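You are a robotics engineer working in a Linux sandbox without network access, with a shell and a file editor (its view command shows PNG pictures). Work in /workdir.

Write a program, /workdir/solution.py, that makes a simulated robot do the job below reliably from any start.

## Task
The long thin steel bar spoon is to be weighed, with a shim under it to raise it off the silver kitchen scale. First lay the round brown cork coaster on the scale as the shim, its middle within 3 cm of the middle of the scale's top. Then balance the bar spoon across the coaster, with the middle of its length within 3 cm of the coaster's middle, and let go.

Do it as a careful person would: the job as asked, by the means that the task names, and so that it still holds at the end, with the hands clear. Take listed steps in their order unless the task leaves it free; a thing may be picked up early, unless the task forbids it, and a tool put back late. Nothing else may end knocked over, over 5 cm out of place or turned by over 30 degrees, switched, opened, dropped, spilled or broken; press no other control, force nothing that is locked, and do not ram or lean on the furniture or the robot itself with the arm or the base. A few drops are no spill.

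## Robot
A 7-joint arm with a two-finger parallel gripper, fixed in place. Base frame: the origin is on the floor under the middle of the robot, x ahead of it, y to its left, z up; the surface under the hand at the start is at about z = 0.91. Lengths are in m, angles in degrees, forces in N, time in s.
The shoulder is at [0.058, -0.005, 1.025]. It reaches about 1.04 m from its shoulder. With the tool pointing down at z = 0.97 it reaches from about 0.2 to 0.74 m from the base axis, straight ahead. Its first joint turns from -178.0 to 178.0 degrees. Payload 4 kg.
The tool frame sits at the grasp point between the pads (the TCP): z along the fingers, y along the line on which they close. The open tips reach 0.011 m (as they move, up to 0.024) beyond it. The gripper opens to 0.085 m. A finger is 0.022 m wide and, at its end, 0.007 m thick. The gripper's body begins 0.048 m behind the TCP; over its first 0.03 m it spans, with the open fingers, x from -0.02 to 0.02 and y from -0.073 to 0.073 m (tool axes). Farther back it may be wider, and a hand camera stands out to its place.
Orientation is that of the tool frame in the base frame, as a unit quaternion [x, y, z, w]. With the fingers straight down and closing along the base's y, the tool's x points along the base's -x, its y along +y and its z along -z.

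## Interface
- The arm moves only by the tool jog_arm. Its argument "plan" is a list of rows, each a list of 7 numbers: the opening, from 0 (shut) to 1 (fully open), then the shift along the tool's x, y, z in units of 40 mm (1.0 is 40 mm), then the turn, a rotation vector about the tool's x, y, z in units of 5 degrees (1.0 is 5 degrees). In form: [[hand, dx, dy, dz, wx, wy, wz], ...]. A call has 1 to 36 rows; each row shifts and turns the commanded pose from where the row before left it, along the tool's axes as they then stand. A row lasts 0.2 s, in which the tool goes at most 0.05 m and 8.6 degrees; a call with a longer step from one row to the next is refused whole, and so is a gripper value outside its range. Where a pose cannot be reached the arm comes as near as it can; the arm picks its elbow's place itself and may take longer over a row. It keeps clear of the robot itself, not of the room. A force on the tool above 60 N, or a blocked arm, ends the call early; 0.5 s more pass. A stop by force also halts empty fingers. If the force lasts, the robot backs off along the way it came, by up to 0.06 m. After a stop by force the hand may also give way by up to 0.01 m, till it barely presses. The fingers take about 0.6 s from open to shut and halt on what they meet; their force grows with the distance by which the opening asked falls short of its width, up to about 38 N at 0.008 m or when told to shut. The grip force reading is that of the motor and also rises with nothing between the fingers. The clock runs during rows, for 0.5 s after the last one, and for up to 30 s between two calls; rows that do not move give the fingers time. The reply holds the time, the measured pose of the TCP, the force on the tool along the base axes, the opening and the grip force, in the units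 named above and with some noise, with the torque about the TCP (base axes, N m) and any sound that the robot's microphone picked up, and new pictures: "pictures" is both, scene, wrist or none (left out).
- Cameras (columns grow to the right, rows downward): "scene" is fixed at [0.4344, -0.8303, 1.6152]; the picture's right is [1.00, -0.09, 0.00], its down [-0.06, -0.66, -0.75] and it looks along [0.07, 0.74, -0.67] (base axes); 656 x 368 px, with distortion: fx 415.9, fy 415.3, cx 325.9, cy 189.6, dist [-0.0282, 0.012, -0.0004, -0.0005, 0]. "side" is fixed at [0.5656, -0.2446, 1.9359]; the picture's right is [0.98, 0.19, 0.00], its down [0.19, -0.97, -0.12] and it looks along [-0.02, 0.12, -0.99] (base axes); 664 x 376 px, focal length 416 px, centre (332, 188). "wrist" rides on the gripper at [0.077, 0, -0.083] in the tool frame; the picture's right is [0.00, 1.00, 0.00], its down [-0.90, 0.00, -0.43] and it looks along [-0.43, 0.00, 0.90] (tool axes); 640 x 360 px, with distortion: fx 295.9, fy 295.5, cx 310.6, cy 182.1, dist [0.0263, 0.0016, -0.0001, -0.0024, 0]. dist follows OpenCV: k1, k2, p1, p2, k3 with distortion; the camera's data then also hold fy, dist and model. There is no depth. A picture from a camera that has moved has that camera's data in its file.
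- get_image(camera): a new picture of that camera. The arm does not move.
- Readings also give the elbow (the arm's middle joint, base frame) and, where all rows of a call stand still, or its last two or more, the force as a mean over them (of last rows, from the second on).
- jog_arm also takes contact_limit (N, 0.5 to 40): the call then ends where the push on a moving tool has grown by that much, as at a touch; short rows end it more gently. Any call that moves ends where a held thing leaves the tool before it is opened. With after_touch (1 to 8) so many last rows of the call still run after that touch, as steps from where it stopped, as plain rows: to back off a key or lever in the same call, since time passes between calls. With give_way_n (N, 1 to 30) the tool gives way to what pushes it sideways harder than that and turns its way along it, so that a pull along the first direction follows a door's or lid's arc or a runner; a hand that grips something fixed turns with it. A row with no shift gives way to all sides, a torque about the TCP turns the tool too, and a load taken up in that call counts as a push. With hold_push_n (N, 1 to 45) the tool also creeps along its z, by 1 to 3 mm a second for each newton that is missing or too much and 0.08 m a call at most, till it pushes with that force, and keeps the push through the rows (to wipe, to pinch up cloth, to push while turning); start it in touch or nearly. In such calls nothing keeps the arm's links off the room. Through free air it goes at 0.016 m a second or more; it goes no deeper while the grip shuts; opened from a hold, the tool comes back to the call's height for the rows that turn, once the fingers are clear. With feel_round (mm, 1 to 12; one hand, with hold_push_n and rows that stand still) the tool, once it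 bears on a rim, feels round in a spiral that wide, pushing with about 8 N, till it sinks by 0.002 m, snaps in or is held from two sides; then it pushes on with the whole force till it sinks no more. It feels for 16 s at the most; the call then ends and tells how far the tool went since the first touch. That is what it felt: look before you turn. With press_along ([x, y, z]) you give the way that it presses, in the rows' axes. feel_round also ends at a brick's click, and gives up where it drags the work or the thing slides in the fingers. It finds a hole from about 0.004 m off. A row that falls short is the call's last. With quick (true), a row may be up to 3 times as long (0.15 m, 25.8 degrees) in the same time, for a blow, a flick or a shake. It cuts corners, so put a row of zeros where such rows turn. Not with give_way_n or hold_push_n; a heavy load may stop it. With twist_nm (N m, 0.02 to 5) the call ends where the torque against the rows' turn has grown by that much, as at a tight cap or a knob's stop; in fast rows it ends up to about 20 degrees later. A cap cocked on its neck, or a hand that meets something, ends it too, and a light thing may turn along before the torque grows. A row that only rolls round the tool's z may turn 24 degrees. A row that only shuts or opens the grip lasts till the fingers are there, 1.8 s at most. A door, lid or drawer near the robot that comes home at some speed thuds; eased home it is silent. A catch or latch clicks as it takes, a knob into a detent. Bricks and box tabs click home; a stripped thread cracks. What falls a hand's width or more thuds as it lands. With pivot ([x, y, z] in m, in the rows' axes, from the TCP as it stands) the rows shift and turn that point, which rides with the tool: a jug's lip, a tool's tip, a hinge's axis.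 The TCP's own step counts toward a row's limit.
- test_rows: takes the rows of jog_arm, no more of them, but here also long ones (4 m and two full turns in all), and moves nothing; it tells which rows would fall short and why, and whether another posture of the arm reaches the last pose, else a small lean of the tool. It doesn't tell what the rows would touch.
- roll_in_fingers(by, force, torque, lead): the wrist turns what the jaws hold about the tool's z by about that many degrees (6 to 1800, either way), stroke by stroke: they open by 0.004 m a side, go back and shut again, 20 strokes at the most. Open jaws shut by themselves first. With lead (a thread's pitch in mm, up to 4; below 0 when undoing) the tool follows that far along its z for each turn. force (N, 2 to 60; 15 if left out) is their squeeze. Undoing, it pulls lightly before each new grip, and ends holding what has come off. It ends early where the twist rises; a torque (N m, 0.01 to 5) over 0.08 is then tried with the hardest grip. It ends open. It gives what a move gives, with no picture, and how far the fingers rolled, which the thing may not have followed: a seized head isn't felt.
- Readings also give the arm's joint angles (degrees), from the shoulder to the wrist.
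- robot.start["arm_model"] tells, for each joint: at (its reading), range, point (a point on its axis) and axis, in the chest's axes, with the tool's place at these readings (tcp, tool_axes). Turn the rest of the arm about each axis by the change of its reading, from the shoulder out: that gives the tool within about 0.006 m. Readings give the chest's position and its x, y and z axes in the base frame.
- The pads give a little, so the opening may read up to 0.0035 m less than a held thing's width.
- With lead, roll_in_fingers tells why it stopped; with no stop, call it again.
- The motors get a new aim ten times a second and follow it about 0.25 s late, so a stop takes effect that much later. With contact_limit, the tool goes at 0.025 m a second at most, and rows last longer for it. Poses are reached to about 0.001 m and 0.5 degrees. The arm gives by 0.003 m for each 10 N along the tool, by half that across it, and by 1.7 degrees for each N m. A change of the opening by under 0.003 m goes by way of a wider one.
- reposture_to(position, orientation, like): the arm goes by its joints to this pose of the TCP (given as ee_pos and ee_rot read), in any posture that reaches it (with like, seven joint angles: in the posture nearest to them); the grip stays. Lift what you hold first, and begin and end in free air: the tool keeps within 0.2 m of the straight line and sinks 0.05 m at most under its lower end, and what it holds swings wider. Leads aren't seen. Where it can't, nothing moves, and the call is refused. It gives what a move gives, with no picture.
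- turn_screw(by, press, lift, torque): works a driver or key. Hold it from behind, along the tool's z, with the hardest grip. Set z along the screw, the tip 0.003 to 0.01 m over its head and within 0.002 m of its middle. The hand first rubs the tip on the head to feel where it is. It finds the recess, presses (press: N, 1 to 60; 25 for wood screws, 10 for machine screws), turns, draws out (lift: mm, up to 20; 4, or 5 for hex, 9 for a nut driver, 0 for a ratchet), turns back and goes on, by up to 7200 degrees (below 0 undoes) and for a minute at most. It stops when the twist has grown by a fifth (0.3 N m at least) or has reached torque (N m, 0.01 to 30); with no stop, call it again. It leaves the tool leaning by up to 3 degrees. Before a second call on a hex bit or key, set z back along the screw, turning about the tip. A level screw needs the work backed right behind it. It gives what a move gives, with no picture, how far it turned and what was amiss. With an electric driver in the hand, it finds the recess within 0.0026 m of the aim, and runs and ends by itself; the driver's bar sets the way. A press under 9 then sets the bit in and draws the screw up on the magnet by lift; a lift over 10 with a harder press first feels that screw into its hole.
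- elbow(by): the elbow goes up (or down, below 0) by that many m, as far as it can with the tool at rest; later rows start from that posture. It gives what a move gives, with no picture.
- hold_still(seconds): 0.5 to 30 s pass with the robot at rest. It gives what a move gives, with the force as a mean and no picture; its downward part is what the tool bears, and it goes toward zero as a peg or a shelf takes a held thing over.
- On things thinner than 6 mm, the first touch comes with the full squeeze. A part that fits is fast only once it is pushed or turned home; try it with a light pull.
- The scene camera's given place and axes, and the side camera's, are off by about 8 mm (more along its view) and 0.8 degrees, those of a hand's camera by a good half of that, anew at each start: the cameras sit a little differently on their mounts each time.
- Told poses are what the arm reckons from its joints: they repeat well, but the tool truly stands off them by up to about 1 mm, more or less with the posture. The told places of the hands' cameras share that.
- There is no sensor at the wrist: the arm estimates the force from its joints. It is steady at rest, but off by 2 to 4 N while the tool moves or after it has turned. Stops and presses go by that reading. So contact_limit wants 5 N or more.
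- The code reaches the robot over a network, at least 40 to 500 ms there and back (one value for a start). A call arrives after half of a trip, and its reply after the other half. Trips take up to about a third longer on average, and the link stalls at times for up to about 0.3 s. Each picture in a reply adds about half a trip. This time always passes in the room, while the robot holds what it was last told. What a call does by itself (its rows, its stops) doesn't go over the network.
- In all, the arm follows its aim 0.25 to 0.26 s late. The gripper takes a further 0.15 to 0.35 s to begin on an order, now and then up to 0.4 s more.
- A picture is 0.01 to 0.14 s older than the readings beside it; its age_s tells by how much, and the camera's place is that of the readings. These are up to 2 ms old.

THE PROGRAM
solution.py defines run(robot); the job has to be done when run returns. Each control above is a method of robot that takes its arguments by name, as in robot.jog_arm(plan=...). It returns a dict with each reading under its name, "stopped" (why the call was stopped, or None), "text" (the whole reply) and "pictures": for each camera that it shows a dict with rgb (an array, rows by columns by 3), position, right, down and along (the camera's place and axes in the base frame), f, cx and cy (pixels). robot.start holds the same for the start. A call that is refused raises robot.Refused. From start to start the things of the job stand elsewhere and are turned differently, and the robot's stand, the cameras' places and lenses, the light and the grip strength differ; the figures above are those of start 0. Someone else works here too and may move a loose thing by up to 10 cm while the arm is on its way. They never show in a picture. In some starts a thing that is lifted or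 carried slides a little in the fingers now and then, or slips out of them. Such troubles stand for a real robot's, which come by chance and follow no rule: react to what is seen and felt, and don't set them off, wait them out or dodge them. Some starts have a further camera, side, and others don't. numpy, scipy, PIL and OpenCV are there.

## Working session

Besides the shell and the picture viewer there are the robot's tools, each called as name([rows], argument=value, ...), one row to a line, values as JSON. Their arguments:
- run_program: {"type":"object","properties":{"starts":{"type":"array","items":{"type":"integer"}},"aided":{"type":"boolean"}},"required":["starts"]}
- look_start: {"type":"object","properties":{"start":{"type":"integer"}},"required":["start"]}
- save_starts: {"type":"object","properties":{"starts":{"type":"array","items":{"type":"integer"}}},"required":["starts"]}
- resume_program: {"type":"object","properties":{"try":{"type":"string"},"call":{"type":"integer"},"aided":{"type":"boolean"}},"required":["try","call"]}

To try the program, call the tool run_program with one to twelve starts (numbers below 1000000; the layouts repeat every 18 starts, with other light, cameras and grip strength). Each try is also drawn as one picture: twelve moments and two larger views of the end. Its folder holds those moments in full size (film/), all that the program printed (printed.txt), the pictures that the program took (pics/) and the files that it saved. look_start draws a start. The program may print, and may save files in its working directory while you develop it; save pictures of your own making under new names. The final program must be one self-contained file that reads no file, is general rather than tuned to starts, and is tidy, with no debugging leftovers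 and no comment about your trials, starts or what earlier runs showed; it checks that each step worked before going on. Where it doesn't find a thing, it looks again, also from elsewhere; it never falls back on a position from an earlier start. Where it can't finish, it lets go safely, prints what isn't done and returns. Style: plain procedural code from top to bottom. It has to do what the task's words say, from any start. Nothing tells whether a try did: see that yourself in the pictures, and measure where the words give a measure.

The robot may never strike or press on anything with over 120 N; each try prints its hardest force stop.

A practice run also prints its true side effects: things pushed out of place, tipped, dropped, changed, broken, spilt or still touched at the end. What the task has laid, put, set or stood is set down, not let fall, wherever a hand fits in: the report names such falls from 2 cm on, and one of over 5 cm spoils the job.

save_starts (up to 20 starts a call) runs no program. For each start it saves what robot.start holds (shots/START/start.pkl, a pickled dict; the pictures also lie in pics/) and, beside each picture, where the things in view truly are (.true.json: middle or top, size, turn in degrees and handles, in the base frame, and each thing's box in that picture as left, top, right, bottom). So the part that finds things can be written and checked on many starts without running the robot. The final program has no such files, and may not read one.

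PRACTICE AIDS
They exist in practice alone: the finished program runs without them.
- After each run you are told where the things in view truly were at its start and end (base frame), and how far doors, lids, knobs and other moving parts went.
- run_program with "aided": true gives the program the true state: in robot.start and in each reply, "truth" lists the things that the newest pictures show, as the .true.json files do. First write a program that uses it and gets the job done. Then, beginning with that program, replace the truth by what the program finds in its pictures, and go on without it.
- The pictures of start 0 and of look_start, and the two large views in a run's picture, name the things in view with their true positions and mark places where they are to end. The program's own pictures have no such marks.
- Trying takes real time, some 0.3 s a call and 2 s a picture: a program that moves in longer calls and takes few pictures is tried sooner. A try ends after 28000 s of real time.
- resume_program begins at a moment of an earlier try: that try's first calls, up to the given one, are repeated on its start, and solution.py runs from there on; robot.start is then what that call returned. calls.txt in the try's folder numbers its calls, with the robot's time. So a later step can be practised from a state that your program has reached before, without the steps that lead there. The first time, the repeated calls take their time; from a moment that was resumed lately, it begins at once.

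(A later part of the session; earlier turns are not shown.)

```bash
cd /workdir; for d in runs/016_*; do echo $d; tail -n +5 $d/log.txt | cut -c1-170 ; done
```

```text
runs/016_start1
[9] t=62.3 coaster [ 0.5048 -0.0302] err [-1.2 -0.2] (0.99 [ 0.5048 -0.0302] 0.916 1 0.03 1 1)
slide [ 0.5048 -0.0302] [ 0.4422 -0.04  ] 8.922 0 0.05017
[10] t=68.6 coaster [ 0.5048 -0.0295] err [-1.2  0.5] (1 [ 0.5048 -0.0295] 0.916 1 -0 0.23 1)
[11] t=76.9 coaster [ 0.4418 -0.0404] err [-1.2  0.6] (0.87 [ 0.4418 -0.0404] 0.916 1 0.25 1 0.99)
pinch (0 40) [ 0.4418 -0.0404] [0.4278 0.0007]
scale_from_hand [ 0.6562 -0.3069 93.7905] [ 0.6554 -0.3048 93.8204] 0.3812 1
[13] t=120.8 coaster [ 0.6645 -0.3021] err [-1.5 -0.1] (0.77 [ 0.6645 -0.3021] 0.934 1 0.42 1 0.98)
[13] t=120.8 scale [ 0.6555 -0.3057 93.7388] err [-1.5 -0.7] (0.67 [ 0.6555 -0.3057 93.7388] 0.67 1 1)
[14] t=127.4 spoon [0.732  0.0735 0.3125 0.913 ] err [-2.  -0.5] (0.68 [0.732 0.074 0.313] 0.913 0.94 0.18 0.6)
grasp 0.3125 6 0
stopped stopped in row 7: the force on the tool changed by as much as was asked; the commanded pose now lies on the row's line, as far along as the tool got [0.7296 0.073
carry [0.5078 0.05   0.981 ] -24.84 -50
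[16] t=146.6 coaster [ 0.6646 -0.3009] err [-1.4  1.1] (0.82 [ 0.6646 -0.3009] 0.934 0.99 0.27 0.65 0.96)
stopped stopped in row 8: the force on the tool changed by as much as was asked; the commanded pose now lies on the row's line, as far along as the tool got [ 0.6624 -0.2
[17] t=156.8 coaster [ 0.6652 -0.3015] err [-1.8  0.5] (0.78 [ 0.6652 -0.3015] 0.934 1 0.4 1 0.97)
[17] t=156.8 scale [ 0.6558 -0.3056 93.6275] err [-1.2 -0.6] (0.59 [ 0.6558 -0.3056 93.6275] 0.6 1 0.99)
[17] t=156.8 spoon [  0.6733  -0.3132 310.       0.913 ] err [  7.3 -10.2] (0.38 [  0.673  -0.312 310.   ] 0.913 0.6 0.03 0.45)
runs/016_start7
[9] t=64.6 coaster [ 0.6188 -0.2455] err [-0.2  0.5] (0.97 [ 0.6188 -0.2455] 0.916 1 0.06 1 1)
[9] t=64.6 scale None err None (0.2 [ 0.5448 -0.3114 94.7466] 0.29 0.58 0.68) (0.455 -0.347 0.919) 0
[10] t=71.0 scale [ 0.4551 -0.3461  8.7657] err [0.1 0.9] (0.67 [ 0.4551 -0.3461  8.7657] 0.69 0.89 0.97)
slide [ 0.6188 -0.2455] [ 0.5487 -0.16  ] -50.66 18 0.0127
[11] t=83.2 coaster [ 0.6179 -0.2454] err [-1.1  0.6] (1 [ 0.6179 -0.2454] 0.916 1 0 0.23 1)
[12] t=94.9 coaster [ 0.5496 -0.1596] err [-0.4  0.4] (0.96 [ 0.5496 -0.1596] 0.916 1 0.08 1 1)
[12] t=94.9 scale [ 0.4551 -0.3458  9.0516] err [0.1 1.2] (0.59 [ 0.4551 -0.3458  9.0516] 0.59 0.69 1)
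slide [ 0.5496 -0.1596] [ 0.3935 -0.16  ] 0.1518 0 0.01028
[13] t=106.8 coaster [ 0.5487 -0.1603] err [-1.3 -0.3] (1 [ 0.5487 -0.1603] 0.916 1 0 0.23 1)
[14] t=118.3 coaster [ 0.3941 -0.1593] err [0.1 0.7] (0.83 [ 0.3941 -0.1593] 0.916 1 0.35 1 1)
[14] t=118.3 scale [ 0.4543 -0.3456  8.7914] err [-0.7  1.4] (0.62 [ 0.4543 -0.3456  8.7914] 0.68 1 0.91)
pinch (0 40) [ 0.3941 -0.1593] [ 0.3787 -0.0017]
scale_from_hand [ 0.4557 -0.3464  8.6814] [ 0.4543 -0.3456  8.7914] 0.3375 0.7963
[16] t=169.3 coaster None err None (0.37 [ 0.3308 -0.1205] 0.916 0.9 0.24 0.38 0.48) (0.453 -0.347 0.931) 0
[17] t=172.3 coaster None err None (0.28 [ 0.3135 -0.3303] 0.916 0.99 0.45 0.48 0.37) (0.453 -0.347 0.931) 0
[18] t=175.7 coaster None err None (0.41 [ 0.3251 -0.6164] 0.916 0.99 0.5 0.57 0.54) (0.453 -0.347 0.931) 0
runs/016_start9
[9] t=69.3 coaster [0.85   0.0678] err [-0.  -0.2] (0.77 [0.85   0.0678] 0.916 1 0.15 1 0.83)
slide [0.85   0.0678] [0.569 0.06 ] 1.581 32 0.006903
[10] t=79.4 coaster [0.8499 0.067 ] err [-0.1 -1. ] (1 [0.8499 0.067 ] 0.916 1 -0 0.22 1)
[11] t=93.2 coaster [0.5685 0.0602] err [-0.5 -0.8] (0.97 [0.5685 0.0602] 0.916 1 0.07 1 1)
slide [0.5685 0.0602] [ 0.3934 -0.05  ] 32.19 0 0.02011
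[12] t=101.1 coaster [0.5687 0.0602] err [-0.3 -0.8] (1 [0.5687 0.0602] 0.916 1 -0 0.22 1)
[13] t=114.0 coaster [ 0.3932 -0.048 ] err [0.2 0. ] (0.91 [ 0.3932 -0.048 ] 0.916 1 0.17 1 0.99)
pinch (0.003249 40) [ 0.3932 -0.048 ] [0.379 0.001]
scale_from_hand [  0.5488  -0.3758 134.1838] [  0.55    -0.3742 134.1352] 0.35 1
[15] t=163.0 coaster [ 0.5496 -0.3725] err [-0.4 -0.5] (0.78 [ 0.5496 -0.3725] 0.934 1 0.44 1 1)
[15] t=163.0 scale [  0.55    -0.375  134.0373] err [ 0. -1.] (0.64 [  0.55    -0.375  134.0373] 0.65 0.93 0.99)
[16] t=169.6 spoon [  0.7138  -0.0336 359.8544   0.913 ] err [-1.2 -0.6] (0.67 [  0.712  -0.034 359.854] 0.913 0.87 0.07 0.6)
grasp -0.1456 18 0
stopped stopped in row 6: the force on the tool changed by as much as was asked; the commanded pose now lies on the row's line, as far along as the tool got [ 0.7067 -0.0
carry [0.609  0.1    0.9822] -0.1456 -25
[18] t=191.1 coaster [ 0.4036 -0.4998] err [-146.4 -127.8] (0.72 [ 0.4036 -0.4998] 0.916 1 0.35 0.2 0.88)
stopped stopped in row 8: the force on the tool changed by as much as was asked; the commanded pose now lies on the row's line, as far along as the tool got [ 0.5433 -0.3
[19] t=201.9 coaster [ 0.5498 -0.3717] err [-0.2 -0.7] (0.76 [ 0.5498 -0.3717] 0.934 1 0.47 1 1)
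[19] t=201.9 scale [  0.5499  -0.3747 133.9909] err [-0.1 -0.7] (0.55 [  0.5499  -0.3747 133.9909] 0.56 0.92 0.98)
[19] t=201.9 spoon [  0.5496  -0.3713 334.3125   0.937 ] err [-1.4 -0.3] (0.34 [  0.549  -0.371 334.313] 0.937 0.64 0.23 0.44)
```

```bash
cd /workdir/dev && cat build.sh && wc -l p*.py && cat p0_debug.py p1_head.py p1_camera.py
```

```text
cd /workdir/dev; cat p0_debug.py p1_head.py p1_camera.py p2_find.py p2b_spoon.py p2c_room.py p3_plan.py p4_job.py > ../solution.py
   17 p0_debug.py
  112 p1_camera.py
   62 p1_head.py
  158 p2_find.py
   88 p2b_spoon.py
   94 p2c_room.py
  219 p3_plan.py
  285 p4_job.py
 1035 total
import pickle, numpy as np
np.set_printoptions(precision=4, suppress=True, linewidth=200)
DEBUG, SHOTS = [], []
def fmt(v):
    if isinstance(v, (tuple, list)): return '(' + ' '.join(fmt(x) for x in v) + ')'
    return f'{v:.4g}' if isinstance(v, (float, np.floating)) else str(v)
def LOG(*a): print(*map(fmt, a), file=open('log.txt', 'a'))
def REPORT(arm, found):
    T = {t['name'].split()[-1]: t for t in arm['reply'].get('truth', [])}
    for name, place in found.items():
        D = sorted([d for d in DEBUG if d[0] == name], key=lambda d: -d[1])
        t = T.get(name)
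        err = None if place is None or t is None else ((place[:2] - t['centre'][:2]) * 1000).round(1)
        LOG(f"[{len(SHOTS)-1}] t={arm['reply']['time_s']}", name, place, 'err', err, D[0][1:] if D else '', *([t['centre'], t['tilt']] if t and place is None else []))
    DEBUG.clear()
def SAVE(arm):
    pickle.dump(dict(shots=SHOTS, mount=arm['mount']), open('shots.pkl', 'wb'))
"""Lay the cork coaster on the kitchen scale and balance the bar spoon across it.

The coaster is wider than the gripper opens, so it is drawn to the counter's edge and pinched where it overhangs.
All looking is done with the hand camera. A pose is a pair of the TCP's position and the tool's axes (columns).
"""
import cv2
import numpy as np
from scipy import ndimage
from scipy.optimize import least_squares
from scipy.spatial.transform import Rotation

# The room and the things in it (m).
COUNTER_Z, COUNTER_DEPTH = 0.91, 0.62
SHELF_SETBACK, SHELF_Z = 0.37, 1.375
COASTER_R, COASTER_H = 0.05, 0.006
SCALE_HALF, SCALE_CORNER, SCALE_Z = np.array([0.085, 0.11]), 0.02, COUNTER_Z + 0.018
SCALE_BUTTON = np.array([0.056, -0.085])
SPOON_HALF, SHAFT_H = 0.145, 0.003
GLASS_R, GLASS_H = 0.032, 0.15
FRUIT_R, FRUIT_H = 0.08, 0.27
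WORK_AREA, MAP_STEP = ((0.25, -0.62), (1.1, 0.38)), 0.004

# The robot.
FULL_OPEN, FINGER_HALF = 0.0853, 0.011
SHOULDER, WRIST_BACK = np.array([0.058, -0.005, 1.025]), 0.31
DOWN_POSTURE = [-18, 0, 0, 85, 0, 85, 15]
LEVEL_POSTURE = [-70, 40, 8, 128, -62, 100, -95]
UP = np.array([0, 0, 1.0])

# How the job is done.
HIGH_Z = 1.12
TIP_GAP = 0.0025
EDGE_SEAT = 0.0145
CARRY_DIP = 35
GOOD_OFFSET, MOST_OFFSET = 0.017, 0.026
SURVEY = ((0.40, -0.10, 1.19, 0, 14), (0.38, 0.10, 1.19, 20, 14), (0.50, 0.12, 1.19, 10, 28),
          (0.58, 0.12, 1.15, 0, 46), (0.58, -0.10, 1.15, 0, 46), (0.50, -0.10, 1.19, 0, 28),
          (0.57, -0.31, 1.15, -10, 46), (0.48, -0.33, 1.19, -15, 28), (0.36, -0.30, 1.19, -30, 14))


class Trouble(Exception):
    """A step did not work."""


def heading(degrees):
    a = np.radians(degrees)
    return np.stack([np.cos(a), np.sin(a)], -1)


def bearing(way):
    return np.degrees(np.arctan2(way[..., 1], way[..., 0]))


def length(way):
    return np.linalg.norm(way, axis=-1)


def at_height(xy, z):
    xy = np.asarray(xy, float)
    return np.concatenate([xy, np.broadcast_to(z, xy.shape[:-1])[..., None]], -1)


# ---------------------------------------------------------------- the hand camera

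def camera_of(shot, mount):
    """Place and axes (right, down, along) of a shot's camera, with the mount's error taken out."""
    axes = shot["axes"]
    return shot["position"] + axes @ mount[:3], axes @ cv2.Rodrigues(mount[3:])[0]


def project(shot, points):
    d = (points - shot["eye"]) @ shot["look"]
    depth = np.maximum(d[..., 2], 1e-3)
    x, y = np.clip(d[..., 0] / depth, -2, 2), np.clip(d[..., 1] / depth, -2, 2)
    k1, k2, p1, p2, k3 = shot["dist"]
    r2 = x * x + y * y
    gain = np.maximum(1 + r2 * (k1 + r2 * (k2 + r2 * k3)), 0.7)
    u = x * gain + 2 * p1 * x * y + p2 * (r2 + 2 * x * x)
    v = y * gain + p1 * (r2 + 2 * y * y) + 2 * p2 * x * y
    return (shot["f"] * u + shot["cx"]).astype(np.float32), (shot["fy"] * v + shot["cy"]).astype(np.float32)


def make_shot(reply, mount):
    """The wrist picture of a reply, with a mask of the pixels that the fingers leave free."""
    pic = reply["pictures"]["wrist"]
    shot = {"rgb": np.asarray(pic["rgb"], np.float32), "position": np.array(pic["position"], float),
            "axes": Rotation.from_matrix(np.column_stack([pic["right"], pic["down"], pic["along"]])).as_matrix(),
            "f": pic["f"], "fy": pic.get("fy", pic["f"]), "cx": pic["cx"], "cy": pic["cy"],
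            "dist": np.array(pic.get("dist", np.zeros(5)), float)}
    shot["eye"], shot["look"] = camera_of(shot, mount)
    tcp, axes = np.array(reply["ee_pos"]), Rotation.from_quat(reply["ee_rot"]).as_matrix()
    gap, tip = reply["width"] / 2, tip_reach(reply["width"])
    hidden = np.zeros(shot["rgb"].shape[:2], np.uint8)
    for side in (-1, 1):
        pad = [(x, side * y, z) for x in (-0.011, 0.011) for y in (gap, gap + 0.008) for z in (tip, tip - 0.04)]
        link = [(x, side * y, z) for x in (-0.018, 0.018)
                for y, z in ((gap, tip - 0.036), (gap + 0.03, tip - 0.04), (0.07, tip - 0.075), (0.0, -0.06))]
        for part in (pad, link):
            corners = np.column_stack(project(shot, tcp + np.array(part) @ axes.T))
            cv2.fillConvexPoly(hidden, cv2.convexHull(corners.astype(np.int32)), 1)
    margin = 21 if mount.any() else 45
    shot["free"] = (cv2.dilate(hidden, np.ones((margin, margin), np.uint8)) == 0).astype(np.float32)
    return shot


def tip_reach(width):
    """How far the finger tips stand beyond the TCP at this opening."""
    return np.sqrt(0.0572 ** 2 - (width / 2 - 0.0056) ** 2) - 0.0329


def sample(shot, points):
    """The picture's values at a 2-d array of points in the room, and which of them it shows."""
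    u, v = project(shot, points)
    values = cv2.remap(shot["rgb"], u, v, cv2.INTER_LINEAR, borderMode=cv2.BORDER_REPLICATE)
    return values, cv2.remap(shot["free"], u, v, cv2.INTER_LINEAR) > 0.99


def grid(low, high, step):
    return np.stack(np.meshgrid(np.arange(low[0], high[0], step), np.arange(low[1], high[1], step), indexing="ij"), -1)


def blur(image, sigma):
    return cv2.GaussianBlur(image.astype(np.float32), (0, 0), sigma)


def speckle(rgb):
    """The fine grain of a picture, free of shading."""
    grey = np.log(rgb.mean(-1) + 25)
    return blur(grey, 0.7) - blur(grey, 3)


def fit_mount(shots):
    """The camera's offset on the hand: the one that makes the counter's grain agree between views."""
    step, half, reach = 0.0015, 14, 14
    cells = grid(*WORK_AREA, step)
    views = [sample(shot, at_height(cells, COUNTER_Z)) for shot in shots]
    grains = [speckle(rgb) for rgb, _ in views]
    wide = half + reach
    inner = [cv2.erode(seen.astype(np.uint8), np.ones((2 * half + 9,) * 2, np.uint8)) for _, seen in views]
    pairs = []
    for a in range(len(shots)):
        for b in range(a):
            here, there = [], []
            for i in range(wide, cells.shape[0] - wide, 20):
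                for j in range(wide, cells.shape[1] - wide, 20):
                    if not (inner[a][i, j] and inner[b][i, j]):
                        continue
                    fit = cv2.matchTemplate(grains[b][i - wide:i + wide + 1, j - wide:j + wide + 1],
                                            grains[a][i - half:i + half + 1, j - half:j + half + 1], cv2.TM_CCOEFF_NORMED)
                    u, v = np.unravel_index(fit.argmax(), fit.shape)
                    if fit[u, v] < 0.55 or not (0 < u < 2 * reach and 0 < v < 2 * reach) or (fit > 0.7 * fit[u, v]).sum() > 14:
                        continue
                    shift = np.array([u + peak_offset(fit[u - 1:u + 2, v]), v + peak_offset(fit[u, v - 1:v + 2])]) - reach
                    here.append(cells[i, j])
                    there.append(cells[i, j] + shift * step)
            if here:
                pairs.append([(shots[k], (at_height(xy, COUNTER_Z) - shots[k]["eye"]) @ shots[k]["look"])
                              for k, xy in ((a, here), (b, there))])

    def on_counter(shot, rays, mount):
        eye, look = camera_of(shot, mount)
        rays = rays @ look.T
        return eye[:2] + rays[:, :2] * (COUNTER_Z - eye[2]) / rays[:, 2:]

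    def misfit(mount):
        gaps = [(on_counter(*a, mount) - on_counter(*b, mount)).ravel() / 0.0007 for a, b in pairs]
        return np.concatenate(gaps + [mount / np.repeat([0.005, 0.008], 3)])

    mount = least_squares(misfit, np.full(6, 1e-5), loss="soft_l1", x_scale=0.005).x
    return least_squares(misfit, mount, loss="cauchy", x_scale=0.005).x


def peak_offset(three):
    return 0.5 * (three[0] - three[2]) / min(three[0] - 2 * three[1] + three[2], -1e-9)
```

```bash
cd /workdir/dev && cat p2_find.py p2b_spoon.py
```

```text
# ---------------------------------------------------------------- finding things

def top_views(shots, cells, z):
    """The shots as seen from straight above on a level plane; those that miss the area are left out."""
    views = [sample(shot, at_height(cells, z)) for shot in shots]
    return [(rgb, seen) for rgb, seen in views if seen.any()] or views[:1]


def shrink(mask, radius):
    return cv2.erode(mask.astype(np.uint8), disc(radius), borderValue=1) > 0


def disc(radius):
    size = 2 * int(round(radius)) + 1
    return cv2.getStructuringElement(cv2.MORPH_ELLIPSE, (size, size))


def blend(values, weights):
    """Mean over the views that show each place."""
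    return sum(v * w for v, w in zip(values, weights)) / np.maximum(sum(np.float32(w) for w in weights), 1e-6)


def around(xy, reach):
    return np.asarray(xy) - reach, np.asarray(xy) + reach


def best_cells(score, count, apart):
    """The highest peaks of a map."""
    score, peaks = score.copy(), []
    for _ in range(count):
        i, j = np.unravel_index(score.argmax(), score.shape)
        peaks.append((i, j))
        score[max(i - apart, 0):i + apart + 1, max(j - apart, 0):j + apart + 1] = -np.inf
    return peaks


def outline_steps(shots, points, normals, z, reach, step=0.0005):
    """How strongly the colour changes across an outline, for each of its points and each offset."""
    offsets = np.arange(-reach, reach + step / 2, step)
    places = at_height(points[:, None] + normals[:, None] * offsets[:, None], z)
    changes, seens = [], []
    for shot in shots:
        rgb, seen = sample(shot, places)
        slope = ndimage.gaussian_filter1d(np.log(rgb + 25), 0.0009 / step, axis=1, order=1) * 0.001 / step
        changes.append(np.linalg.norm(ndimage.uniform_filter1d(slope, 3, axis=0), axis=-1))
        seens.append(ndimage.minimum_filter(seen, (3, 9)))
    return offsets, blend(changes, seens), np.any(seens, 0)


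def snap_outline(shots, outline, place, z, reaches):
    """Moves an outline (x, y, turn) onto the edges in the pictures.

    Returns the place, the share of the outline that is in view and the share of that which lies on an edge."""
    place = np.array(place, float)
    for reach in reaches:
        turn = Rotation.from_euler("z", place[2], degrees=True).as_matrix()[:2, :2]
        arms, normals = outline[0] @ turn.T, outline[1] @ turn.T
        offsets, change, seen = outline_steps(shots, place[:2] + arms, normals, z, reach)
        usable = seen.all(1)
        found = usable & (change.max(1) > 0.03)
        if found.sum() < 8:
            return place, usable.mean(), 0.0
        gaps = offsets[change.argmax(1)]
        lever = np.column_stack([normals, arms[:, 0] * normals[:, 1] - arms[:, 1] * normals[:, 0]])
        move = least_squares(lambda m: np.append((lever @ m - gaps)[found], [0.1, 0.1, 0.01] * m), np.zeros(3),
                             loss="cauchy", f_scale=reach / 5).x
        place += [move[0], move[1], np.degrees(move[2])]
    return place, usable.mean(), (found & (np.abs(lever @ move - gaps) < 0.0018)).sum() / usable.sum()


def coaster_outline():
    normals = heading(np.arange(0, 360, 3))
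    return COASTER_R * normals, normals


def scale_outline():
    """Points along the four straight sides of the scale's top, side by side, and their normals."""
    points, normals = [], []
    for k in range(4):
        out, along = heading(90 * k), heading(90 * k + 90)
        span = np.linspace(-1, 1, 40) * (SCALE_HALF[1 - k % 2] - SCALE_CORNER)
        points.append(out * SCALE_HALF[k % 2] + span[:, None] * along)
        normals.append(np.tile(out, (40, 1)))
    return np.vstack(points), np.vstack(normals)


def scale_distance(scale, xy):
    """Signed distance from the rim of the scale's top."""
    local = (xy - scale[:2]) @ np.column_stack([heading(scale[2]), heading(scale[2] + 90)])
    over = np.abs(local) - (SCALE_HALF - SCALE_CORNER)
    return np.linalg.norm(np.maximum(over, 0), axis=-1) + np.minimum(over.max(-1), 0) - SCALE_CORNER


def corkiness(rgb):
    """Near 1 where the picture is orange-brown and finely mottled."""
    red, green, blue = np.moveaxis(blur(rgb, 1.5) + 1, -1, 0)
    hue = (green - blue) / np.maximum(red - blue, 1)
    colour = np.clip(((red - blue) / red - 0.2) / 0.15, 0, 1) * np.clip((0.85 - hue) / 0.12, 0, 1) * (hue > 0.2)
    grain = blur(np.minimum(np.abs(speckle(rgb)), 0.03), 3)
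    return colour * np.clip((red - 60) / 50, 0, 1) * np.clip(grain / 0.014, 0.2, 1)


def find_coaster(shots, scale, area=WORK_AREA):
    """The middle of the coaster, on the counter, leaning on the scale or on top of it; None if it doesn't show."""
    step = 0.002
    cells = grid(*area, step)
    radius = length(grid((-0.064, -0.064), (0.065, 0.065), step))
    best = (0, None)
    for share in (0, 0.5, 1):
        z = COUNTER_Z + share * (SCALE_Z - COUNTER_Z) + COASTER_H
        views = top_views(shots, cells, z)
        seen = np.any([s for _, s in views], 0)
        cork = blend([corkiness(rgb) for rgb, _ in views], [s for _, s in views])
        inner = mean_under(cork, seen, radius < COASTER_R - 0.003, 0.3)
        outer = mean_under(cork, seen, (radius > COASTER_R + 0.003) & (radius < 0.064), 0.45)
        for cell in best_cells(inner - outer, 3, 20):
            place, in_view, on_edge = snap_outline(shots, coaster_outline(), [*cells[cell], 0], z, (0.012, 0.006, 0.004))
            quality = on_edge * (inner[cell] - outer[cell] / 2)
            likely = np.interp(scale_distance(scale, place[:2]), [0, 0.005, COASTER_R - 0.005, COASTER_R], [1, 0.5, 0.5, 0])
            rank = quality - 0.4 * abs(share - likely)
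            if in_view > 0.15 and quality > 0.52 + max(0.4 - in_view, 0) / 2 and rank > best[0]:
                best = (rank, place[:2])
            DEBUG.append(('coaster', round(rank, 2), place[:2].round(4), round(z, 3), round(inner[cell], 2), round(outer[cell], 2), round(in_view, 2), round(on_edge, 2)))
    return best[1]


def mean_under(image, seen, kernel, least):
    """Mean of a map under a kernel laid on each cell; less than that share in view counts against it."""
    total, count = (cv2.filter2D(np.float32(m), -1, np.float32(kernel), borderType=cv2.BORDER_CONSTANT)
                    for m in (image * seen, seen))
    return total / np.maximum(count, least * kernel.sum())


def find_scale(shots, area=WORK_AREA):
    """The middle of the scale's top and the direction of its short axis, or None."""
    cells = grid(*area, 0.0015)
    views = top_views(shots, cells, SCALE_Z)
    seens = [shrink(s, 3) for _, s in views]
    smooth = blend([np.clip(2 - blur(np.abs(speckle(rgb)), 1.5) / 0.013, 0, 1) for rgb, _ in views], seens)
    smooth, seen, cells = blur(smooth, 1)[::2, ::2], np.any(seens, 0)[::2, ::2], cells[::2, ::2]
    patch = grid((-0.15, -0.15), (0.151, 0.151), 0.003)
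    turns, scores = np.arange(0, 180, 4), []
    for turn in turns:
        distance = scale_distance(np.array([0, 0, turn]), patch)
        inside = mean_under(smooth, seen, (distance < -0.01) & (distance > -0.026), 0.6)
        rim = mean_under(1 - smooth, seen, np.abs(distance) < 0.005, 0.6)
        scores.append(inside * rim * rim)
    best = (0, None)
    score, turn = np.max(scores, 0), turns[np.argmax(scores, 0)]
    for cell in best_cells(score, 4, 12):
        place, in_view, on_edge = snap_outline(shots, scale_outline(), [*cells[cell], turn[cell]], SCALE_Z,
                                               (0.009, 0.005, 0.004))
        if score[cell] > 0.45 and in_view > 0.45 and on_edge > 0.75 and score[cell] * on_edge > best[0]:
            best = (score[cell] * on_edge, place)
        DEBUG.append(('scale', round(score[cell] * on_edge, 2), place.round(4), round(score[cell], 2), round(in_view, 2), round(on_edge, 2)))
    return best[1]


def thin_line(grey, step):
    """Up to 1 where a thin light or dark line with like sides runs down the picture."""
    middle = cv2.blur(grey, (1, 2 * int(0.008 / step) + 1))
    left, right = (middle - np.roll(middle, side * int(round(0.0042 / step)), 1) for side in (-1, 1))
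    line = np.maximum(np.minimum(left, right), -0.6 * np.maximum(left, right))
    return np.clip(line / 0.35, 0, 1)


def mean_picture(shots, cells, z):
    views = top_views(shots, cells, z)
    rgb = blend([rgb for rgb, _ in views], [seen[..., None] for _, seen in views])
    return np.log(np.float32(rgb) + 25), np.any([seen for _, seen in views], 0)


def spoon_along(shots, z, middle, turn):
    """Fits the spoon to a rough line: the quality of the fit, and its middle with the direction of its bowl."""
    local = grid((-0.24, -0.02), (0.2405, 0.0205), 0.001)
    along, across = local[:, 0, 0], local[0, :, 1]
    shaft = np.flatnonzero(np.abs(along) < 0.11)[::3]
    for reach in (0.008, 0.002, 0):
        picture, seen = mean_picture(shots, middle + local @ np.array([heading(turn), heading(turn + 90)]), z)
        line = thin_line(blur(picture.mean(-1), 0.8), 0.001) * seen
        ends = grid((-reach, -reach), (reach + 1e-4, reach + 1e-4), 0.0004).reshape(-1, 2)
        offsets = ends.mean(1, keepdims=True) + np.diff(ends) * along[shaft] / 0.22
        fits = ndimage.map_coordinates(blur(line, 1), [shaft + 0 * offsets, (offsets - across[0]) / 0.001], order=1).sum(1)
        near, far = ends[fits.argmax()]
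        middle, turn = middle + (near + far) / 2 * heading(turn + 90), turn + np.degrees((far - near) / 0.22)
    left, right = (picture[:, k].mean(1, keepdims=True) for k in (slice(0, 6), slice(-6, None)))
    alike = np.clip(1.3 - np.linalg.norm(cv2.blur(left - right, (1, 15)), axis=-1)[:, 0], 0, 1)
    unlike = np.clip(np.minimum(np.linalg.norm(picture - left, axis=-1), np.linalg.norm(picture - right, axis=-1)) / 0.6, 0, 1)
    knob, bowl = (unlike[:, (np.abs(across) > a) & (np.abs(across) < b)].mean(1) for a, b in ((0.0035, 0.0065), (0.0045, 0.0105)))
    line, shown = line[:, np.abs(across) < 0.0015].max(1), seen[:, len(across) // 2]

    def stretch(profile, way, low, high):
        kernel = 1.0 * ((way * along >= low) & (way * along <= high))
        return np.correlate(profile * shown, kernel, "same") / np.maximum(np.correlate(shown, kernel, "same"), kernel.sum() / 2)

    best = (-1, None)
    for way in (1, -1):
        shaft = stretch(line * alike, way, -0.12, 0.1)
        beyond = stretch(line, way, -0.175, -0.15) + stretch(line, way, 0.15, 0.175)
        ends = (stretch(knob, way, -0.142, -0.13) + 2 * stretch(bowl, way, 0.11, 0.14)
                - stretch(knob, way, -0.124, -0.105) / 2 - stretch(knob, way, -0.165, -0.148) / 2
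                - stretch(bowl, way, 0.085, 0.104) - stretch(bowl, way, 0.15, 0.168)) / 3
        quality = np.maximum(shaft - beyond / 2, 0) * (ends + 0.2)
        k = quality.argmax()
        if quality[k] > best[0]:
            best = (quality[k], np.array([*(middle + along[k] * heading(turn)), turn + 90 - 90 * way]), shaft[k], beyond[k], ends[k])
    DEBUG.append(('spoon', round(best[0], 2), best[1].round(3), z, *np.round(best[2:], 2)))
    return best[:2]


def long_lines(shots, z, area):
    """The middles and directions of the clearest thin lines about as long as the spoon's shaft."""
    step = 0.002
    cells = grid(*area, step)
    picture, seen = mean_picture(shots, cells, z)
    layers = np.dstack([picture.mean(-1), np.float32(shrink(seen, 3))])
    size = int(np.hypot(*seen.shape))
    centre = (np.array(seen.shape) - 1) / 2
    lines = []
    for turn in np.arange(0, 180, 2):
        axes = np.array([heading(turn), heading(turn + 90)]).T
        warp = np.column_stack([axes[::-1, ::-1], (centre - axes @ [size / 2, size / 2])[::-1]])
        turned = cv2.warpAffine(layers, warp, (size, size), flags=cv2.INTER_LINEAR | cv2.WARP_INVERSE_MAP)
        line = cv2.dilate(thin_line(turned[..., 0], step) * turned[..., 1], np.ones((1, 2), np.uint8))
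        short, long = (cv2.blur(line, (1, int(span / step))) * span for span in (0.23, 0.4))
        score = short - 0.7 * (long - short)
        for cell in best_cells(score, 3, 10):
            lines.append((score[cell], cells[0, 0] + step * (centre + axes @ (np.array(cell) - size / 2)), turn))
    chosen = []
    for _, middle, turn in sorted(lines, key=lambda line: -line[0]):
        if len(chosen) < 6 and all(length(middle - other) > 0.06 for other, _ in chosen):
            chosen.append((middle, turn))
    return chosen


def find_spoon(shots, area=WORK_AREA):
    """The middle of the spoon's length, the direction of its bowl and the height of its shaft, or None."""
    best = (0.3, None)
    for z in (COUNTER_Z + SHAFT_H, SCALE_Z + COASTER_H + SHAFT_H):
        _, spoon = max((spoon_along(shots, z, *line) for line in long_lines(shots, z, area)), key=lambda fit: fit[0])
        quality, spoon = spoon_along(shots, z, spoon[:2], spoon[2])
        if quality > best[0]:
            best = (quality, np.append(spoon, z))
    return best[1]
```

```bash
cd /workdir/dev && cat p4_job.py
```

```text
# ---------------------------------------------------------------- moving the arm

def pose_of(reply):
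    return np.array(reply["ee_pos"]), Rotation.from_quat(reply["ee_rot"]).as_matrix()


def jog(arm, rows, **options):
    """Sends rows of shifts and turns; tells whether the call was stopped early."""
    arm["reply"] = arm["robot"].jog_arm(plan=[[arm["opening"], *map(float, row)] for row in rows], **options)
    if arm["reply"]["stopped"]:
        arm["aim"] = pose_of(arm["reply"])
        LOG('stopped', arm["reply"]["stopped"], arm["aim"][0], arm["reply"]["width"])
    return bool(arm["reply"]["stopped"])


def travel(arm, poses, step, **options):
    """Goes through the poses in straight lines, step m a row; tells whether it was stopped on the way."""
    rows = []
    for end in poses:
        start, arm["aim"] = arm["aim"], end
        turn = Rotation.from_matrix(start[1].T @ end[1]).as_rotvec(degrees=True)
        count = int(max(length(end[0] - start[0]) / step, length(turn) / min(250 * step, 8))) + 1
        for axes in between(start, end, np.arange(count) / count)[1]:
            rows.append(np.append((end[0] - start[0]) @ axes / 0.04, turn / 5) / count)
    for first in range(0, len(rows), 36):
        if jog(arm, rows[first:first + 36], **options):
            return True
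    if length(pose_of(arm["reply"])[0] - arm["aim"][0]) > 0.003:
        jog(arm, np.zeros((2, 6)))
    if length(pose_of(arm["reply"])[0] - arm["aim"][0]) > 0.008:
        LOG('short', arm["aim"][0], arm["reply"]["text"])
        arm["aim"] = pose_of(arm["reply"])
        raise Trouble("a pose was out of reach")
    return False


def move(arm, *poses, step=0.04):
    if travel(arm, poses, step):
        raise Trouble(f"a move was stopped: {arm['reply']['stopped']}")


def touches(arm, pose):
    """Creeps to the pose; tells whether the hand met something on the way."""
    return travel(arm, [pose], 0.004, contact_limit=6)


def set_fingers(arm, opening):
    """Opens or shuts the fingers and gives the width at which they halt."""
    arm["opening"] = opening
    jog(arm, [np.zeros(6)])
    return arm["reply"]["width"]


def holds(arm):
    return arm["opening"] == 0 and arm["reply"]["width"] > 0.0012


def reposture(arm, pose, posture):
    arm["reply"] = arm["robot"].reposture_to(position=pose[0].tolist(), like=posture,
                                             orientation=Rotation.from_matrix(pose[1]).as_quat().tolist())
    arm["aim"] = pose_of(arm["reply"]) if arm["reply"]["stopped"] else pose
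    if arm["reply"]["stopped"]:
        raise Trouble(f"a change of posture was stopped: {arm['reply']['stopped']}")


def survey_pose(view):
    return np.array(view[:3]), pointing_down(*view[3:])


def snap(arm):
    """A reply with a wrist picture taken at rest."""
    jog(arm, [np.zeros(6)], pictures="wrist")
    SHOTS.append(arm["reply"])
    return arm["reply"]


def look(arm):
    return make_shot(snap(arm), arm["mount"])


def look_at(arm, room, xy):
    """A picture of this place from straight above, or from as near to that as the shelf allows."""
    x = np.clip(xy[0] - 0.035, 0.3, room["edge"][0] + 0.24)
    lean = min(25 + np.degrees(np.arctan2(xy[0] - 0.035 - x, 0.32)), 46)
    arm["opening"] = 1.0
    move(arm, (np.array([x, np.clip(xy[1], -0.42, 0.3), HIGH_Z]), pointing_down(0, lean)))
    return look(arm)


def come_down(arm, room, pose, height, skip=()):
    """Brings the empty hand from above to that height over the pose."""
    move(arm, pose_above(room, pose, hand_balls(arm["opening"] * FULL_OPEN), skip))
    move(arm, shifted(pose, 0.03 * UP), shifted(pose, height * UP), step=0.025)


def go_up(arm, room, skip=()):
    pose = arm["aim"]
    move(arm, shifted(pose, 0.03 * UP), step=0.015)
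    move(arm, pose_above(room, pose, hand_balls(arm["opening"] * FULL_OPEN), skip))


def let_go(arm):
    """Sets down what the hand holds, and draws the hand back and up."""
    if holds(arm):
        touches(arm, shifted(arm["aim"], (COUNTER_Z - arm["aim"][0][2]) * UP))
    if arm["opening"] == 0:
        set_fingers(arm, 0.3)
    position, axes = arm["aim"]
    if position[2] < HIGH_Z - 0.02:
        back = position - 0.06 * axes[:, 2]
        move(arm, (back, axes), (at_height([min(back[0], 0.7), back[1]], HIGH_Z), axes), step=0.02)


# ---------------------------------------------------------------- the job

def survey(arm):
    """Looks over the whole counter and tells where everything is."""
    reposture(arm, survey_pose(SURVEY[0]), DOWN_POSTURE)
    arm["opening"] = 1.0
    jitter = np.array([[0, 0, 0], [-0.02, 0.04, -0.03], [-0.03, -0.04, 0.02]])[arm["surveys"] % 3]
    arm["surveys"] += 1
    replies = []
    for view in SURVEY:
        move(arm, shifted(survey_pose(view), jitter))
        replies.append(snap(arm))
    if not arm["mount"].any():
        arm["mount"] = fit_mount([make_shot(reply, arm["mount"]) for reply in replies])
    shots = [make_shot(reply, arm["mount"]) for reply in replies]
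    room = {"edge": find_edge(shots), "scale": find_scale(shots), "spoon": find_spoon(shots)}
    if room["scale"] is not None:
        room["coaster"] = find_coaster(shots, room["scale"])
    missing = [name for name, place in room.items() if place is None]
    REPORT(arm, room)
    if missing:
        raise Trouble(f"not found: {', '.join(missing)}")
    posts = [(find_glass(shots, room["edge"]), GLASS_R, GLASS_H), (find_fruit(shots, room["edge"]), FRUIT_R, FRUIT_H)]
    room["posts"] = [post for post in posts if post[0] is not None]
    room["fittings"] = map_fittings(shots, room["edge"], room["coaster"], room["scale"])
    return room


def find_near(room, name, shot, reach):
    """The place of a thing in one picture, within reach of where it was; None if it doesn't show there."""
    area = around(room[name][:2], reach)
    if name == "coaster":
        return find_coaster([shot], room["scale"], area)
    return find_scale([shot], area) if name == "scale" else find_spoon([shot], area)


def seek(arm, room, name, shots=()):
    """Finds a thing anew near where it was: in the given pictures, else in new ones from above and from aside."""
    last, shots = room[name][:2], list(shots)
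    shifts = [(0, 0), (0.02, 0.09), (-0.06, -0.09)]
    while shots or shifts:
        shot = shots.pop() if shots else look_at(arm, room, last + shifts.pop(0))
        found = find_near(room, name, shot, 0.27)
        REPORT(arm, {name: found})
        if found is not None:
            room[name] = found
            return shot
    raise Trouble(f"the {name} is not where it was")


def slide_coaster(arm, room, goal, floor, width=FULL_OPEN):
    """Draws the coaster straight to the goal between the two finger tips, if it still lies where it was seen."""
    start, skip = room["coaster"], ["scale"] if floor > COUNTER_Z else []
    back, lean = bearing(start - goal), pull_costs(room, start[None], goal[None], floor, width)[1][0]
    first, last = (cradle_pose(xy, floor, back, lean, width) for xy in (start + 0.015 * heading(back), goal))
    LOG('slide', start, goal, back, lean, clearance(room, between(first, last, np.linspace(0, 1, 12)), hand_balls(width), skip).min())
    arm["opening"] = width / FULL_OPEN
    come_down(arm, room, first, 0.015, skip)
    if not touches(arm, first):
        seen = find_near(room, "coaster", look(arm), 0.1)
        REPORT(arm, {"coaster": seen})
        if seen is not None and length(seen - start) < 0.008:
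            move(arm, last, step=0.01)
            move(arm, shifted(last, at_height(0.006 * heading(back), 0)))
            room["coaster"] = goal
    go_up(arm, room, skip)


def scale_from_hand(arm, room):
    """Finds the scale anew while the hand holds the coaster near it."""
    place, in_view, on_edge = snap_outline([look(arm)], scale_outline(), room["scale"], SCALE_Z, (0.009, 0.005, 0.004))
    LOG('scale_from_hand', place, room["scale"], in_view, on_edge)


def lay_coaster(arm, room):
    """Pinches the coaster at the counter's edge, carries it low to the scale and lets it down there."""
    centre = room["coaster"]
    yaw = plan_pinch(room, centre)[1]
    pinch = pinch_pose(room, centre, yaw)
    ready = shifted(pinch, -0.06 * pinch[1][:, 2])
    LOG('pinch', plan_pinch(room, centre), centre, room["edge"])
    reposture(arm, shifted(ready, 0.17 * UP), LEVEL_POSTURE)
    arm["opening"] = 0.35
    move(arm, ready, step=0.025)
    touches(arm, pinch)
    if not 0.002 < set_fingers(arm, 0) < 0.009:
        set_fingers(arm, 0.35)
        raise Trouble("the pinch missed the coaster")
    held = (at_height(centre, COUNTER_Z + COASTER_H / 2) - arm["aim"][0]) @ pinch[1]
    lifted = shifted(set_down_pose(centre + [0.035, 0], yaw, held), 0.012 * UP)
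    move(arm, shifted(arm["aim"], 0.025 * UP), step=0.01)
    move(arm, lifted, step=0.015)
    yaw = plan_set_down(room, held)
    down = set_down_pose(room["scale"][:2], yaw, held)
    move(arm, shifted(down, 0.012 * UP), step=0.025)
    scale_from_hand(arm, room)
    touches(arm, down)
    set_fingers(arm, 0.3)
    back = at_height(-heading(yaw), 0)
    under = tip_reach(0) * np.sin(np.radians(CARRY_DIP)) + 0.02 * np.cos(np.radians(CARRY_DIP))
    low = at_height(arm["aim"][0][:2], SCALE_Z + under + 0.003) + 0.01 * back, down[1]
    move(arm, low, shifted(low, 0.045 * back), step=0.005)
    room["coaster"] = room["scale"][:2]
    move(arm, shifted(low, 0.06 * back + 0.18 * UP))
    reposture(arm, (at_height([0.42, np.clip(low[0][1], -0.3, -0.1)], 1.19), pointing_down(0, 14)), DOWN_POSTURE)


def lay_spoon(arm, room):
    """Takes the spoon by the middle of its shaft and lays it across the coaster."""
    yaw, lean, offset = plan_grasp(room)
    grasp, balls = grasp_pose(room["spoon"], yaw, lean, offset), with_spoon(lean, offset)
    LOG('grasp', yaw, lean, offset)
    arm["opening"] = 0.3
    come_down(arm, room, grasp, 0.015, ["spoon", "scale"])
    if not touches(arm, shifted(grasp, -0.035 * UP)):
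        raise Trouble("the fingers met no floor beside the spoon")
    move(arm, shifted(arm["aim"], 0.0008 * UP))
    snap(arm)
    if not 0.0012 < set_fingers(arm, 0) < 0.008:
        set_fingers(arm, 0.3)
        return go_up(arm, room, ["spoon", "scale"])
    lay = grasp_pose([*room["coaster"], 0, SCALE_Z + COASTER_H + SHAFT_H], plan_lay(room, yaw, lean, offset), lean, offset)
    over = shifted(lay, 0.022 * UP)
    lifted = at_height(grasp[0][:2], over[0][2]), grasp[1]
    move(arm, lifted, step=0.012)
    via = plan_carry(room, lifted, over, balls)
    LOG('carry', via[0], bearing(via[1][:, 0]), bearing(lay[1][:, 0]))
    move(arm, via, over, step=0.022)
    seen = find_near(room, "coaster", look(arm), 0.15)
    REPORT(arm, {"coaster": seen})
    touches(arm, shifted(lay, -0.008 * UP))
    move(arm, shifted(arm["aim"], 0.0005 * UP))
    set_fingers(arm, 0.2)
    room["spoon"] = np.array([*room["coaster"], bearing(lay[1][:, 0]), SCALE_Z + COASTER_H + SHAFT_H])
    go_up(arm, room, ["spoon", "scale"])


def next_step(arm, room):
    """Looks at how things stand and takes one step; tells whether the job is done."""
    shot = seek(arm, room, "coaster")
    if length(room["coaster"] - room["scale"][:2]) < 0.25:
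        seek(arm, room, "scale", [shot])
    coaster, scale = room["coaster"], room["scale"]
    if length(coaster - scale[:2]) < GOOD_OFFSET:
        seek(arm, room, "spoon", [shot] if length(room["spoon"][:2] - coaster) < 0.1 else [])
        if length(room["spoon"][:2] - coaster) < GOOD_OFFSET:
            return True
        lay_spoon(arm, room)
    elif scale_distance(scale, coaster) < -0.005:
        slide_coaster(arm, room, scale[:2], SCALE_Z)
    elif coaster[0] - edge_x(room["edge"], coaster[1]) < EDGE_SEAT + 0.006 and plan_pinch(room, coaster)[0] < 0.6:
        lay_coaster(arm, room)
    else:
        slide_coaster(arm, room, plan_pull(room), COUNTER_Z)
    return False


def run(robot):
    arm = {"robot": robot, "reply": robot.start, "aim": pose_of(robot.start), "opening": 1.0,
           "mount": np.zeros(6), "surveys": 0}
    try:
        room = survey(arm)
        for _ in range(10):
            if next_step(arm, room):
                print("Done")
                break
    except Trouble as trouble:
        print("Trouble", trouble)
    finally:
        SAVE(arm)
```

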